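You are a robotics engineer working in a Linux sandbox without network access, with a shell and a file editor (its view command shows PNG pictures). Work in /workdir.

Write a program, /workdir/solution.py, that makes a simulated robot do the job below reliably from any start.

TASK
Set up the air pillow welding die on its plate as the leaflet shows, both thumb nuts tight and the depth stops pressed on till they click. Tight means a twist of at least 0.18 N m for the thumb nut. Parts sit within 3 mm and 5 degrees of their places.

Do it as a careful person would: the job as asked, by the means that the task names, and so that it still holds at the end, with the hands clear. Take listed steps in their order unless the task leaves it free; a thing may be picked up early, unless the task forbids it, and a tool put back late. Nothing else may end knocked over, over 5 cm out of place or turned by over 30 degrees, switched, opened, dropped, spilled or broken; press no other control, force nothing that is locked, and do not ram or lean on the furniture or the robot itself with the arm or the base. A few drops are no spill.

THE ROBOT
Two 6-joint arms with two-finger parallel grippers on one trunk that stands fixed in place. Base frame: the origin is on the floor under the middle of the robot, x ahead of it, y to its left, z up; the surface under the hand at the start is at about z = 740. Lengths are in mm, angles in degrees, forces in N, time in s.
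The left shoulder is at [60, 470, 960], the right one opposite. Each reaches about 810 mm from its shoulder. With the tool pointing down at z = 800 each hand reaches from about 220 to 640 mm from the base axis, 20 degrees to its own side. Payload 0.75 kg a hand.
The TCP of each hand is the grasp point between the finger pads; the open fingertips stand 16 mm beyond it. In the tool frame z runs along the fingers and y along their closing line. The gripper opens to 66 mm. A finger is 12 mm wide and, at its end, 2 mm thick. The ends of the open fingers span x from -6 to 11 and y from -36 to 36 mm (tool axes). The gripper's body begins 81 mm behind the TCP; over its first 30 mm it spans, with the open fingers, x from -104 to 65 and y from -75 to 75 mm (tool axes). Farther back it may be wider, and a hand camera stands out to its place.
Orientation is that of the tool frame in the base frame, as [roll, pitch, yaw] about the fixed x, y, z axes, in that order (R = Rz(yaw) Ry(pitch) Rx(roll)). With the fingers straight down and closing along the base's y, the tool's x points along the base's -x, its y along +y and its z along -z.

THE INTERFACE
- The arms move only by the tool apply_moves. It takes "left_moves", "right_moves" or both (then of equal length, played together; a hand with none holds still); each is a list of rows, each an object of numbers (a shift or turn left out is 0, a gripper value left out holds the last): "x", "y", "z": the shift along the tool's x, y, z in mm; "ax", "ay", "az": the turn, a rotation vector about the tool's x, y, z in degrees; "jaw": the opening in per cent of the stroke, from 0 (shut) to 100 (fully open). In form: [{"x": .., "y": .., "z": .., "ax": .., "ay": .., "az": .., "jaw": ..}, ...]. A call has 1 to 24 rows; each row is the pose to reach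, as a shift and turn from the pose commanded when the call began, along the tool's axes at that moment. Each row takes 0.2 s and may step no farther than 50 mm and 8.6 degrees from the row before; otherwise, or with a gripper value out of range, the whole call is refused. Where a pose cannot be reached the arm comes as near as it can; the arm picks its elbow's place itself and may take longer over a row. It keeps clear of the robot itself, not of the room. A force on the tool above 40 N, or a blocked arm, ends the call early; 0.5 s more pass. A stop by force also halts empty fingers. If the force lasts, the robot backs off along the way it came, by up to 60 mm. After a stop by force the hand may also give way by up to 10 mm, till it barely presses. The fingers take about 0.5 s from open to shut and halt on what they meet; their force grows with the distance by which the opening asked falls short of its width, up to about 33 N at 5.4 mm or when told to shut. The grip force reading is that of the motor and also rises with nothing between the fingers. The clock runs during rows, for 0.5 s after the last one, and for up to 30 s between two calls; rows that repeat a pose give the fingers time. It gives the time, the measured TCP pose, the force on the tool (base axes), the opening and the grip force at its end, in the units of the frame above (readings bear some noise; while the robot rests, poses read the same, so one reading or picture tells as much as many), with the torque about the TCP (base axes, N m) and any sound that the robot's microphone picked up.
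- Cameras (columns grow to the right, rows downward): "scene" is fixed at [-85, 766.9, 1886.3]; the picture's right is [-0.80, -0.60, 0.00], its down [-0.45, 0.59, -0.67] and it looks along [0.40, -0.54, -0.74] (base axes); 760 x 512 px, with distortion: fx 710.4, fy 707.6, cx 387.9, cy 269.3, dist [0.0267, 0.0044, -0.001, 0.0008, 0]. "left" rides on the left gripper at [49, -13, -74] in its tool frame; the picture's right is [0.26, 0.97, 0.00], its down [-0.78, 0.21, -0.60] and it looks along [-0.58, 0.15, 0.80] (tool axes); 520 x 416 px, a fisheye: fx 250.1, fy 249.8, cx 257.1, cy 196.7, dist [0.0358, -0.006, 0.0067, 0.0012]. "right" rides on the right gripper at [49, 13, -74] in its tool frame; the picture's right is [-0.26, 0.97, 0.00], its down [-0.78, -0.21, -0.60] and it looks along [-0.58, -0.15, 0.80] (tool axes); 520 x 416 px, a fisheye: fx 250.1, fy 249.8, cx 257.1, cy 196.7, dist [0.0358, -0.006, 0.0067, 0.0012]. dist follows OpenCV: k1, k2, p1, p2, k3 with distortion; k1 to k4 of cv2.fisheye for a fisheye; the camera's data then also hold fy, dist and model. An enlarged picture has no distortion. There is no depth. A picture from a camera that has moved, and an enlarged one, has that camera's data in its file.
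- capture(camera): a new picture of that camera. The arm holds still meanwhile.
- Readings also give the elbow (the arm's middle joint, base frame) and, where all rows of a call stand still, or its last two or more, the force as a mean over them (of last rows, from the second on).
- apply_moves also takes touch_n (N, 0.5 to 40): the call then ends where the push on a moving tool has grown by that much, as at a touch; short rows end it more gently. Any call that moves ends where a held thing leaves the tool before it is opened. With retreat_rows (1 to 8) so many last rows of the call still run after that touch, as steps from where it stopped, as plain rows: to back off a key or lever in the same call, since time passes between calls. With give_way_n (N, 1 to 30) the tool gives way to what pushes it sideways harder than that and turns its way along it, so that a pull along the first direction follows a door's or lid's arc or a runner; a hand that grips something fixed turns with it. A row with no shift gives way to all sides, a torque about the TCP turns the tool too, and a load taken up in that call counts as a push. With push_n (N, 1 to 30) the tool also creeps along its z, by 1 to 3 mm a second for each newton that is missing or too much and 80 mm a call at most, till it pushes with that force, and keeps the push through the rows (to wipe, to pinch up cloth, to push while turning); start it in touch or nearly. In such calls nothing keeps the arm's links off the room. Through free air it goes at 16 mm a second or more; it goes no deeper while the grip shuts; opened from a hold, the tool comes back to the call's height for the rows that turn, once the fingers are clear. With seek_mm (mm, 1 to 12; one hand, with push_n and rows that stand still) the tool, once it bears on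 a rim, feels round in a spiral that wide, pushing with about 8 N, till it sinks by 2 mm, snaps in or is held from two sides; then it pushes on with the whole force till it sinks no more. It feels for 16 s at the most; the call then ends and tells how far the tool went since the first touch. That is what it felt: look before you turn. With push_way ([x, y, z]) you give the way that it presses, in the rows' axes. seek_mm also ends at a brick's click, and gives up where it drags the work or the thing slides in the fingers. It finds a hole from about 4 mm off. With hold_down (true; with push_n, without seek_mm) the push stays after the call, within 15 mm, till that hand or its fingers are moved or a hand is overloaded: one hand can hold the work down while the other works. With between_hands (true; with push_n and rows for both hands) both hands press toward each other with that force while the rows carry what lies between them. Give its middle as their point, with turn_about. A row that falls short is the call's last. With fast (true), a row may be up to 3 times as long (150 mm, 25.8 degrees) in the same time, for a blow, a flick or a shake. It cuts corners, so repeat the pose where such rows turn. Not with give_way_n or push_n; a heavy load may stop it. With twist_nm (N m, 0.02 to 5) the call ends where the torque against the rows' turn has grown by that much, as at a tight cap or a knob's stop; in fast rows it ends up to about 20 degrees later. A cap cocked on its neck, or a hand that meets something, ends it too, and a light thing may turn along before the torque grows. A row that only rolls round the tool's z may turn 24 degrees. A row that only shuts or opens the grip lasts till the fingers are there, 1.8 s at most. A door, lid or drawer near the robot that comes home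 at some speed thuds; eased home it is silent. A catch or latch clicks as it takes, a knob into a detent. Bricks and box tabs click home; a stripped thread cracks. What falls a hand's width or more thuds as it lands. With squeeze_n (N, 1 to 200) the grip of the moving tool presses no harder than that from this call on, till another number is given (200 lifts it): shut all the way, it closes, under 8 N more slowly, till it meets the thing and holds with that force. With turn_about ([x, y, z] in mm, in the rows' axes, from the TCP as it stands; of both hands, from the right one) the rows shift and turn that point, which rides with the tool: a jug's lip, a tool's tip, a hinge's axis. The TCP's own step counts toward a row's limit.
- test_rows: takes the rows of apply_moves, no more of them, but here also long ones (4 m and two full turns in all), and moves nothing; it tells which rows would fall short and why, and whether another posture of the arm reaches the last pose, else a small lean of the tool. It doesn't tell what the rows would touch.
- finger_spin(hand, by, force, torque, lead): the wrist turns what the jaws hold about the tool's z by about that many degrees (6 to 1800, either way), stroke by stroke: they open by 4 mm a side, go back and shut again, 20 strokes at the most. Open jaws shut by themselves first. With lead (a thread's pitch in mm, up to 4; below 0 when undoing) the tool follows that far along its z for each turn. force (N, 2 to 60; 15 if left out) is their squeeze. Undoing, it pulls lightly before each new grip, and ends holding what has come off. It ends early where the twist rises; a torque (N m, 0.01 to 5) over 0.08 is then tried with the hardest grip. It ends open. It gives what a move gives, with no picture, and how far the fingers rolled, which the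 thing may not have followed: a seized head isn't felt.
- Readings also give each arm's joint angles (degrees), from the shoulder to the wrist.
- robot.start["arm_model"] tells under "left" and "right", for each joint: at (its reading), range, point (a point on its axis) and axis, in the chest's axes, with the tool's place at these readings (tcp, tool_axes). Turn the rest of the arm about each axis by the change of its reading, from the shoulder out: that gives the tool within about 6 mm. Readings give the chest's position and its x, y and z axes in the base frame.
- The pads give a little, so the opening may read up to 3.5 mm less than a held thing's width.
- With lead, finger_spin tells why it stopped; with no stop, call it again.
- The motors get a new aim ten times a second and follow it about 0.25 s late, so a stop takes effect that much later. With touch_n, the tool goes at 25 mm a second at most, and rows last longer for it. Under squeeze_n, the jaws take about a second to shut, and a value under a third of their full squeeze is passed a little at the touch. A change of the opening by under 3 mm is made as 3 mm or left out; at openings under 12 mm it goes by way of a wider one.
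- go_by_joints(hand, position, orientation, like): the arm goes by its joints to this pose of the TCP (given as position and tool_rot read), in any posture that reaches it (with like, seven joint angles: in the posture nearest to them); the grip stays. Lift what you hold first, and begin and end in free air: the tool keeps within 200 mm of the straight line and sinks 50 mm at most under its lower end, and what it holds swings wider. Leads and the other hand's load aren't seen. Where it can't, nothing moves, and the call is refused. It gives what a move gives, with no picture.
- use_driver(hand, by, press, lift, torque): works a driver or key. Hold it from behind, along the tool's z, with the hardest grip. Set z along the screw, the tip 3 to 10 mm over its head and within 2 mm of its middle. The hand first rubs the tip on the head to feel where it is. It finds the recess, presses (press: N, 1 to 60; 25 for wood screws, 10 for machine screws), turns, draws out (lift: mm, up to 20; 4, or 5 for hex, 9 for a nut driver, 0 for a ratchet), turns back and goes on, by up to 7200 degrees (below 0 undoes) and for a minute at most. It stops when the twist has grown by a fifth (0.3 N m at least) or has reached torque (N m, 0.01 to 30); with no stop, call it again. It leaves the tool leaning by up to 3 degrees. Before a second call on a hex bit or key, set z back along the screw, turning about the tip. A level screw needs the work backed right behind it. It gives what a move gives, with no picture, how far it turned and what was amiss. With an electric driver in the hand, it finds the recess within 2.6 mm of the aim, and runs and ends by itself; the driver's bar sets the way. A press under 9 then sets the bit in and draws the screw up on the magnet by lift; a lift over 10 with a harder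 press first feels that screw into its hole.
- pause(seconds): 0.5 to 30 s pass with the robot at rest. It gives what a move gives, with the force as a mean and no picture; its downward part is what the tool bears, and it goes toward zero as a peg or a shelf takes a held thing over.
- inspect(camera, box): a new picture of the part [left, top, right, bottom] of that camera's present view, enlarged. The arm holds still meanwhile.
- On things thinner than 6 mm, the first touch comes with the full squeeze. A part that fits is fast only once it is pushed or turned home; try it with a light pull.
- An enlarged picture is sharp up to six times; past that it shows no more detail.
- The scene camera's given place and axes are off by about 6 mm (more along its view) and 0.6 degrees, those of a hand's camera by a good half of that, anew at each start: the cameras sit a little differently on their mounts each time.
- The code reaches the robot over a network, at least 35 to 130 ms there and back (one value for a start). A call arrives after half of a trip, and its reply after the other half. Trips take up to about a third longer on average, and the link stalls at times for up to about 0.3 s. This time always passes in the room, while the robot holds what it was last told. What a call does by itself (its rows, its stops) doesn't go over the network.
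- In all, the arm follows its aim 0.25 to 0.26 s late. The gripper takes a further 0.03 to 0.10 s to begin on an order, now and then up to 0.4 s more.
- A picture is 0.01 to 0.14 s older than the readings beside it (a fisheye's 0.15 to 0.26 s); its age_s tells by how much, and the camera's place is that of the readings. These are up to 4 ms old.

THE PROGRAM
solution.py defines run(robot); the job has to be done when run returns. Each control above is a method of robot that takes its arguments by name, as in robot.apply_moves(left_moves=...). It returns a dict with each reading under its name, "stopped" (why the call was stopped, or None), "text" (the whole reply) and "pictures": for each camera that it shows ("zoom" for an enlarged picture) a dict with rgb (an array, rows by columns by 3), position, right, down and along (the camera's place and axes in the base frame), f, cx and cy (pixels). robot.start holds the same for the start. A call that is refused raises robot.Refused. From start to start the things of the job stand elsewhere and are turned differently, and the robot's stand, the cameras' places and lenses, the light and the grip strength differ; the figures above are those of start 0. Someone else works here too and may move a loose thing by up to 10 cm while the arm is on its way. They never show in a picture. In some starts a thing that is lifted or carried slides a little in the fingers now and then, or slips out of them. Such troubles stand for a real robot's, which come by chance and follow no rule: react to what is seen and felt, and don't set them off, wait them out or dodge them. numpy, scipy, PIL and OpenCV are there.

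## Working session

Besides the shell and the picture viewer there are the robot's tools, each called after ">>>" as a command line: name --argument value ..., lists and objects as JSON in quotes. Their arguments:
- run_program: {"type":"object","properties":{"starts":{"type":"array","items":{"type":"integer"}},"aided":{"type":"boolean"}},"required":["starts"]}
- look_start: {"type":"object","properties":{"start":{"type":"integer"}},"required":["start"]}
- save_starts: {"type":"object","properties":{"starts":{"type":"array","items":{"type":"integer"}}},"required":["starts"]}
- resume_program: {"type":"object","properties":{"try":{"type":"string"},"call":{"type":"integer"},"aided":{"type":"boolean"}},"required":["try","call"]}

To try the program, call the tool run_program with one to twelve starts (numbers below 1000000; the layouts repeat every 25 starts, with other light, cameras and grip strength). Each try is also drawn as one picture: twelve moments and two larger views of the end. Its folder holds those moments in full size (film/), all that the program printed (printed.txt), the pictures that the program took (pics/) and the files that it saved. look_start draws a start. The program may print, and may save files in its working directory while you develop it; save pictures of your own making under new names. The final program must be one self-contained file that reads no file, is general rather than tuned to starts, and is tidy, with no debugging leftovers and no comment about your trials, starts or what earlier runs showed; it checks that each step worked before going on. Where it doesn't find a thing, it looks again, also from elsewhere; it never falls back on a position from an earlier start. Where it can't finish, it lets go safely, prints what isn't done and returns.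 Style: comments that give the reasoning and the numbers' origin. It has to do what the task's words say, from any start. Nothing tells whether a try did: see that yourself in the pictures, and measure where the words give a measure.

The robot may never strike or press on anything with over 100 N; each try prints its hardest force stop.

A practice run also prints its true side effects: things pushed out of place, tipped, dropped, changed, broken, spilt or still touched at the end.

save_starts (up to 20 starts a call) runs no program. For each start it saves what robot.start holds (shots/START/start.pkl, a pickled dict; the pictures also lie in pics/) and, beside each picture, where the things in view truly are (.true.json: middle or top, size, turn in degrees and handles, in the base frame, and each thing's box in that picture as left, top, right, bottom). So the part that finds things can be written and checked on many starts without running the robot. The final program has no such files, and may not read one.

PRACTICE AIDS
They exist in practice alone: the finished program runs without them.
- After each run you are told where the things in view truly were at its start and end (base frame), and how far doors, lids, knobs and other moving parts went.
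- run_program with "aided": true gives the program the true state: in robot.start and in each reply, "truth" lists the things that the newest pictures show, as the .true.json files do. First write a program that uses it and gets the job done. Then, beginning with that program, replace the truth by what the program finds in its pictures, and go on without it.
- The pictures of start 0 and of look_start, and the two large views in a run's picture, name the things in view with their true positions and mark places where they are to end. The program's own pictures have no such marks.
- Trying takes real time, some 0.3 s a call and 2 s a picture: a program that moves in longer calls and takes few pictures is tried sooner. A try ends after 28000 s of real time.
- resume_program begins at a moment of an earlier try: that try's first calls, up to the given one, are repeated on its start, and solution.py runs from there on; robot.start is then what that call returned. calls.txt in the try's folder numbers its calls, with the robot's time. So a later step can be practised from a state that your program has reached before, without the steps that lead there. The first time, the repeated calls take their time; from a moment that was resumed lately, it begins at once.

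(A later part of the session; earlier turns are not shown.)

View /workdir/pics/a.png

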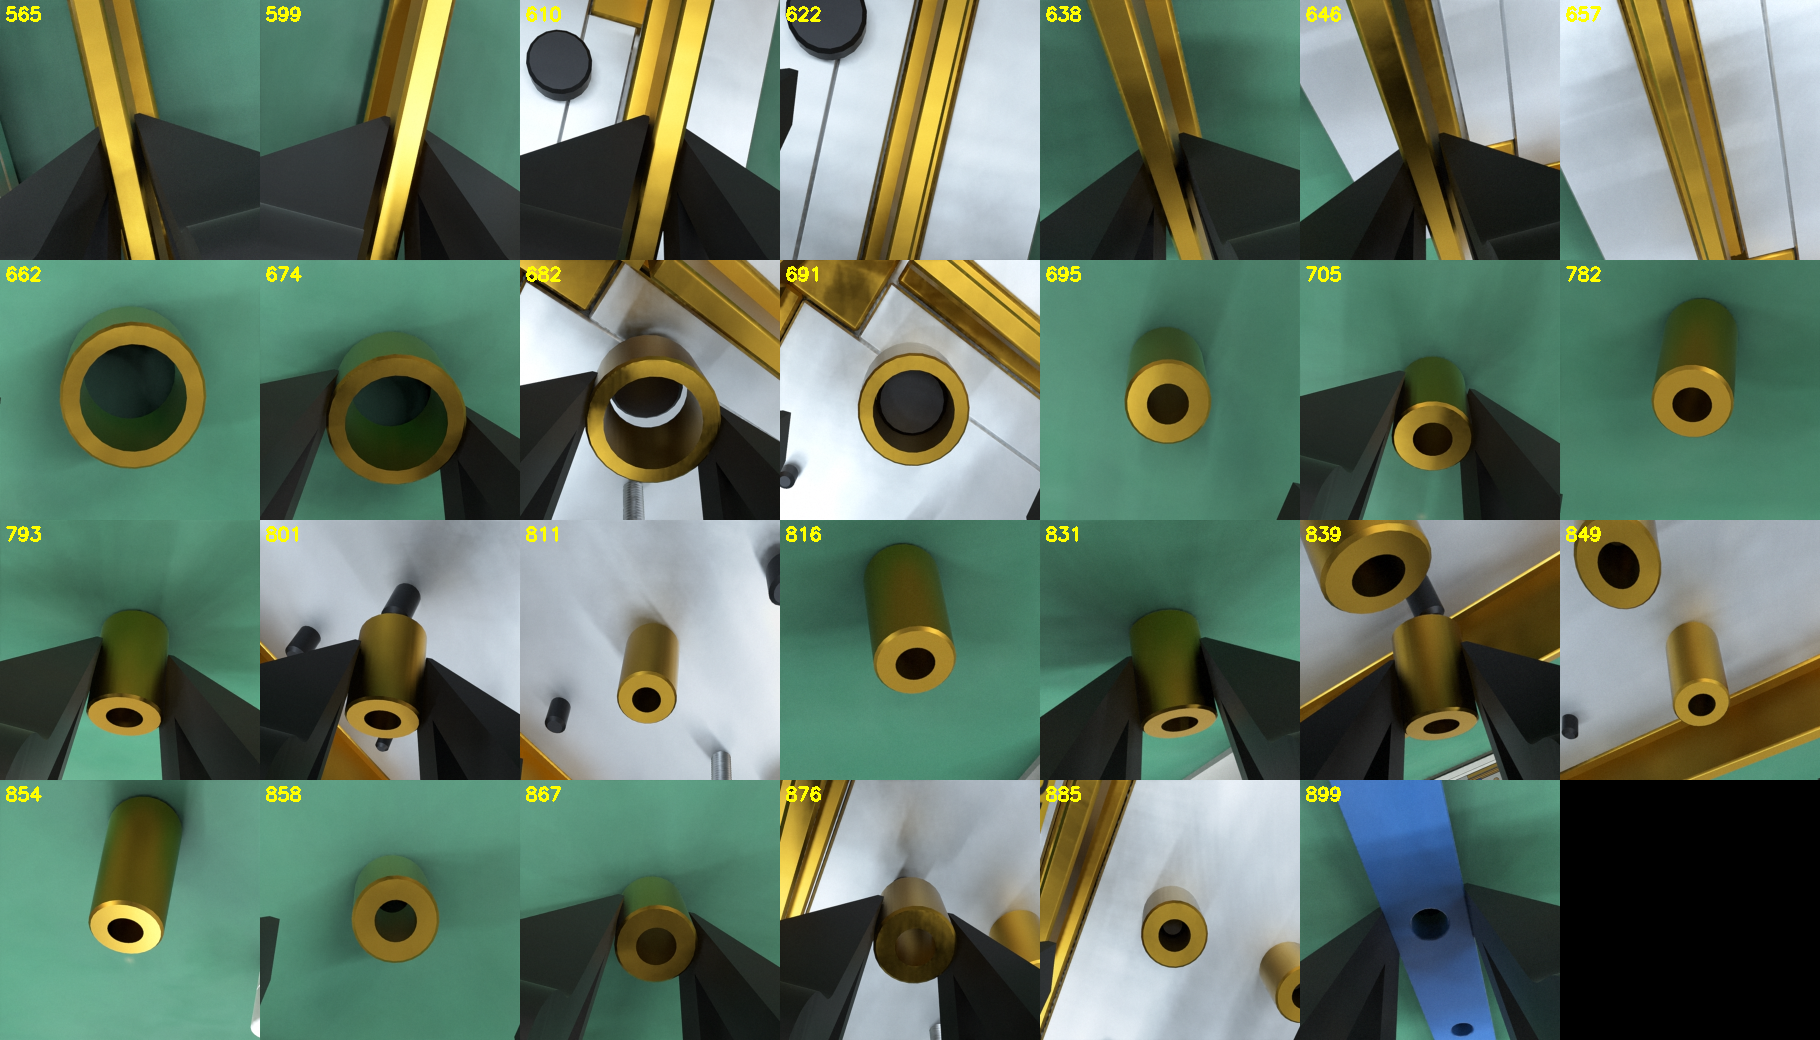

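```bash
cd /workdir && grep -n "clicked" solution.py; sed -n 1660,1687p solution.py; python -c "import ast;ast.parse(open('solution.py').read());print('ok')"; grep -n -i "open(\|pickle\|truth\|json" solution.py
```

```text
727:        self.robot, self.reading, self.clicked = robot, robot.start, False
738:        self.clicked |= any(sound in str(reply.get('heard')) for sound in ('snap', 'click'))
1784:            if stopped or self.rig.clicked or arm.miss(tip)[1] < -8:  # lower than that, the tips have slid off
1791:        if not self.rig.clicked:
1792:            raise Trouble('a stop has not clicked')
1894:            self.rig.clicked = False
    def put_on(self, load, place, end):
        """Puts a part on its place, in the one of its like turns that the pose `end` has, and lets go of it."""
        arm, seat = load.arm, lambda: self.cal.plate() @ place.T
        turn, stages = inv(seat()) @ end, way_in(place.kind, arm.hand, seat())
        start = lambda: lifted(load.tip_for(seat() @ stages[0][0].T @ turn), 2)
        self.travel(arm, lifted(load.tip_for(end), HOVER))
        arm.rest()
        if not self.see_plate([arm.look()], load.shape()):
            raise Trouble('the plate is not where it was')
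        # Later tries are made aside along the tool's x, where the camera tells least about the part in the fingers.
        # A rule that has missed has turned in the fingers, and has to be taken anew.
        for aside in (0,) if place.kind in RULES else (0, 0, 1.5, -1.5):
            arm.go(start())
            arm.rest()
            views = load.look()
            self.see_plate(views, load.shape())
            self.see_load(load, views)
            # A part that has missed stands 8 mm too high or more; a nut or a stop, which is not pushed home yet, 4 mm.
            aim = pose(p=aside * unit(np.r_[arm.tip[:2, 0], 0])) @ seat()
            if self.lower(load, aim, stages, turn) < (2.5 if place.kind in ('nut', 'stop') else 5):
                place.seat = lifted(place.T, NUT_START * (place.kind == 'nut')) @ turn
                return self.release(arm)
            self.cal.loosen_plate(1, 0.3)
            rise = (start() @ load.T - arm.tip @ load.T)[2, 3]
            arm.glide([(arm.tip, NO_FORCE), (lifted(arm.tip, rise), NO_FORCE)], 8)
        load.hold.extra += 0.5
        raise Trouble(f'a {place.kind} does not go in')

ok
```

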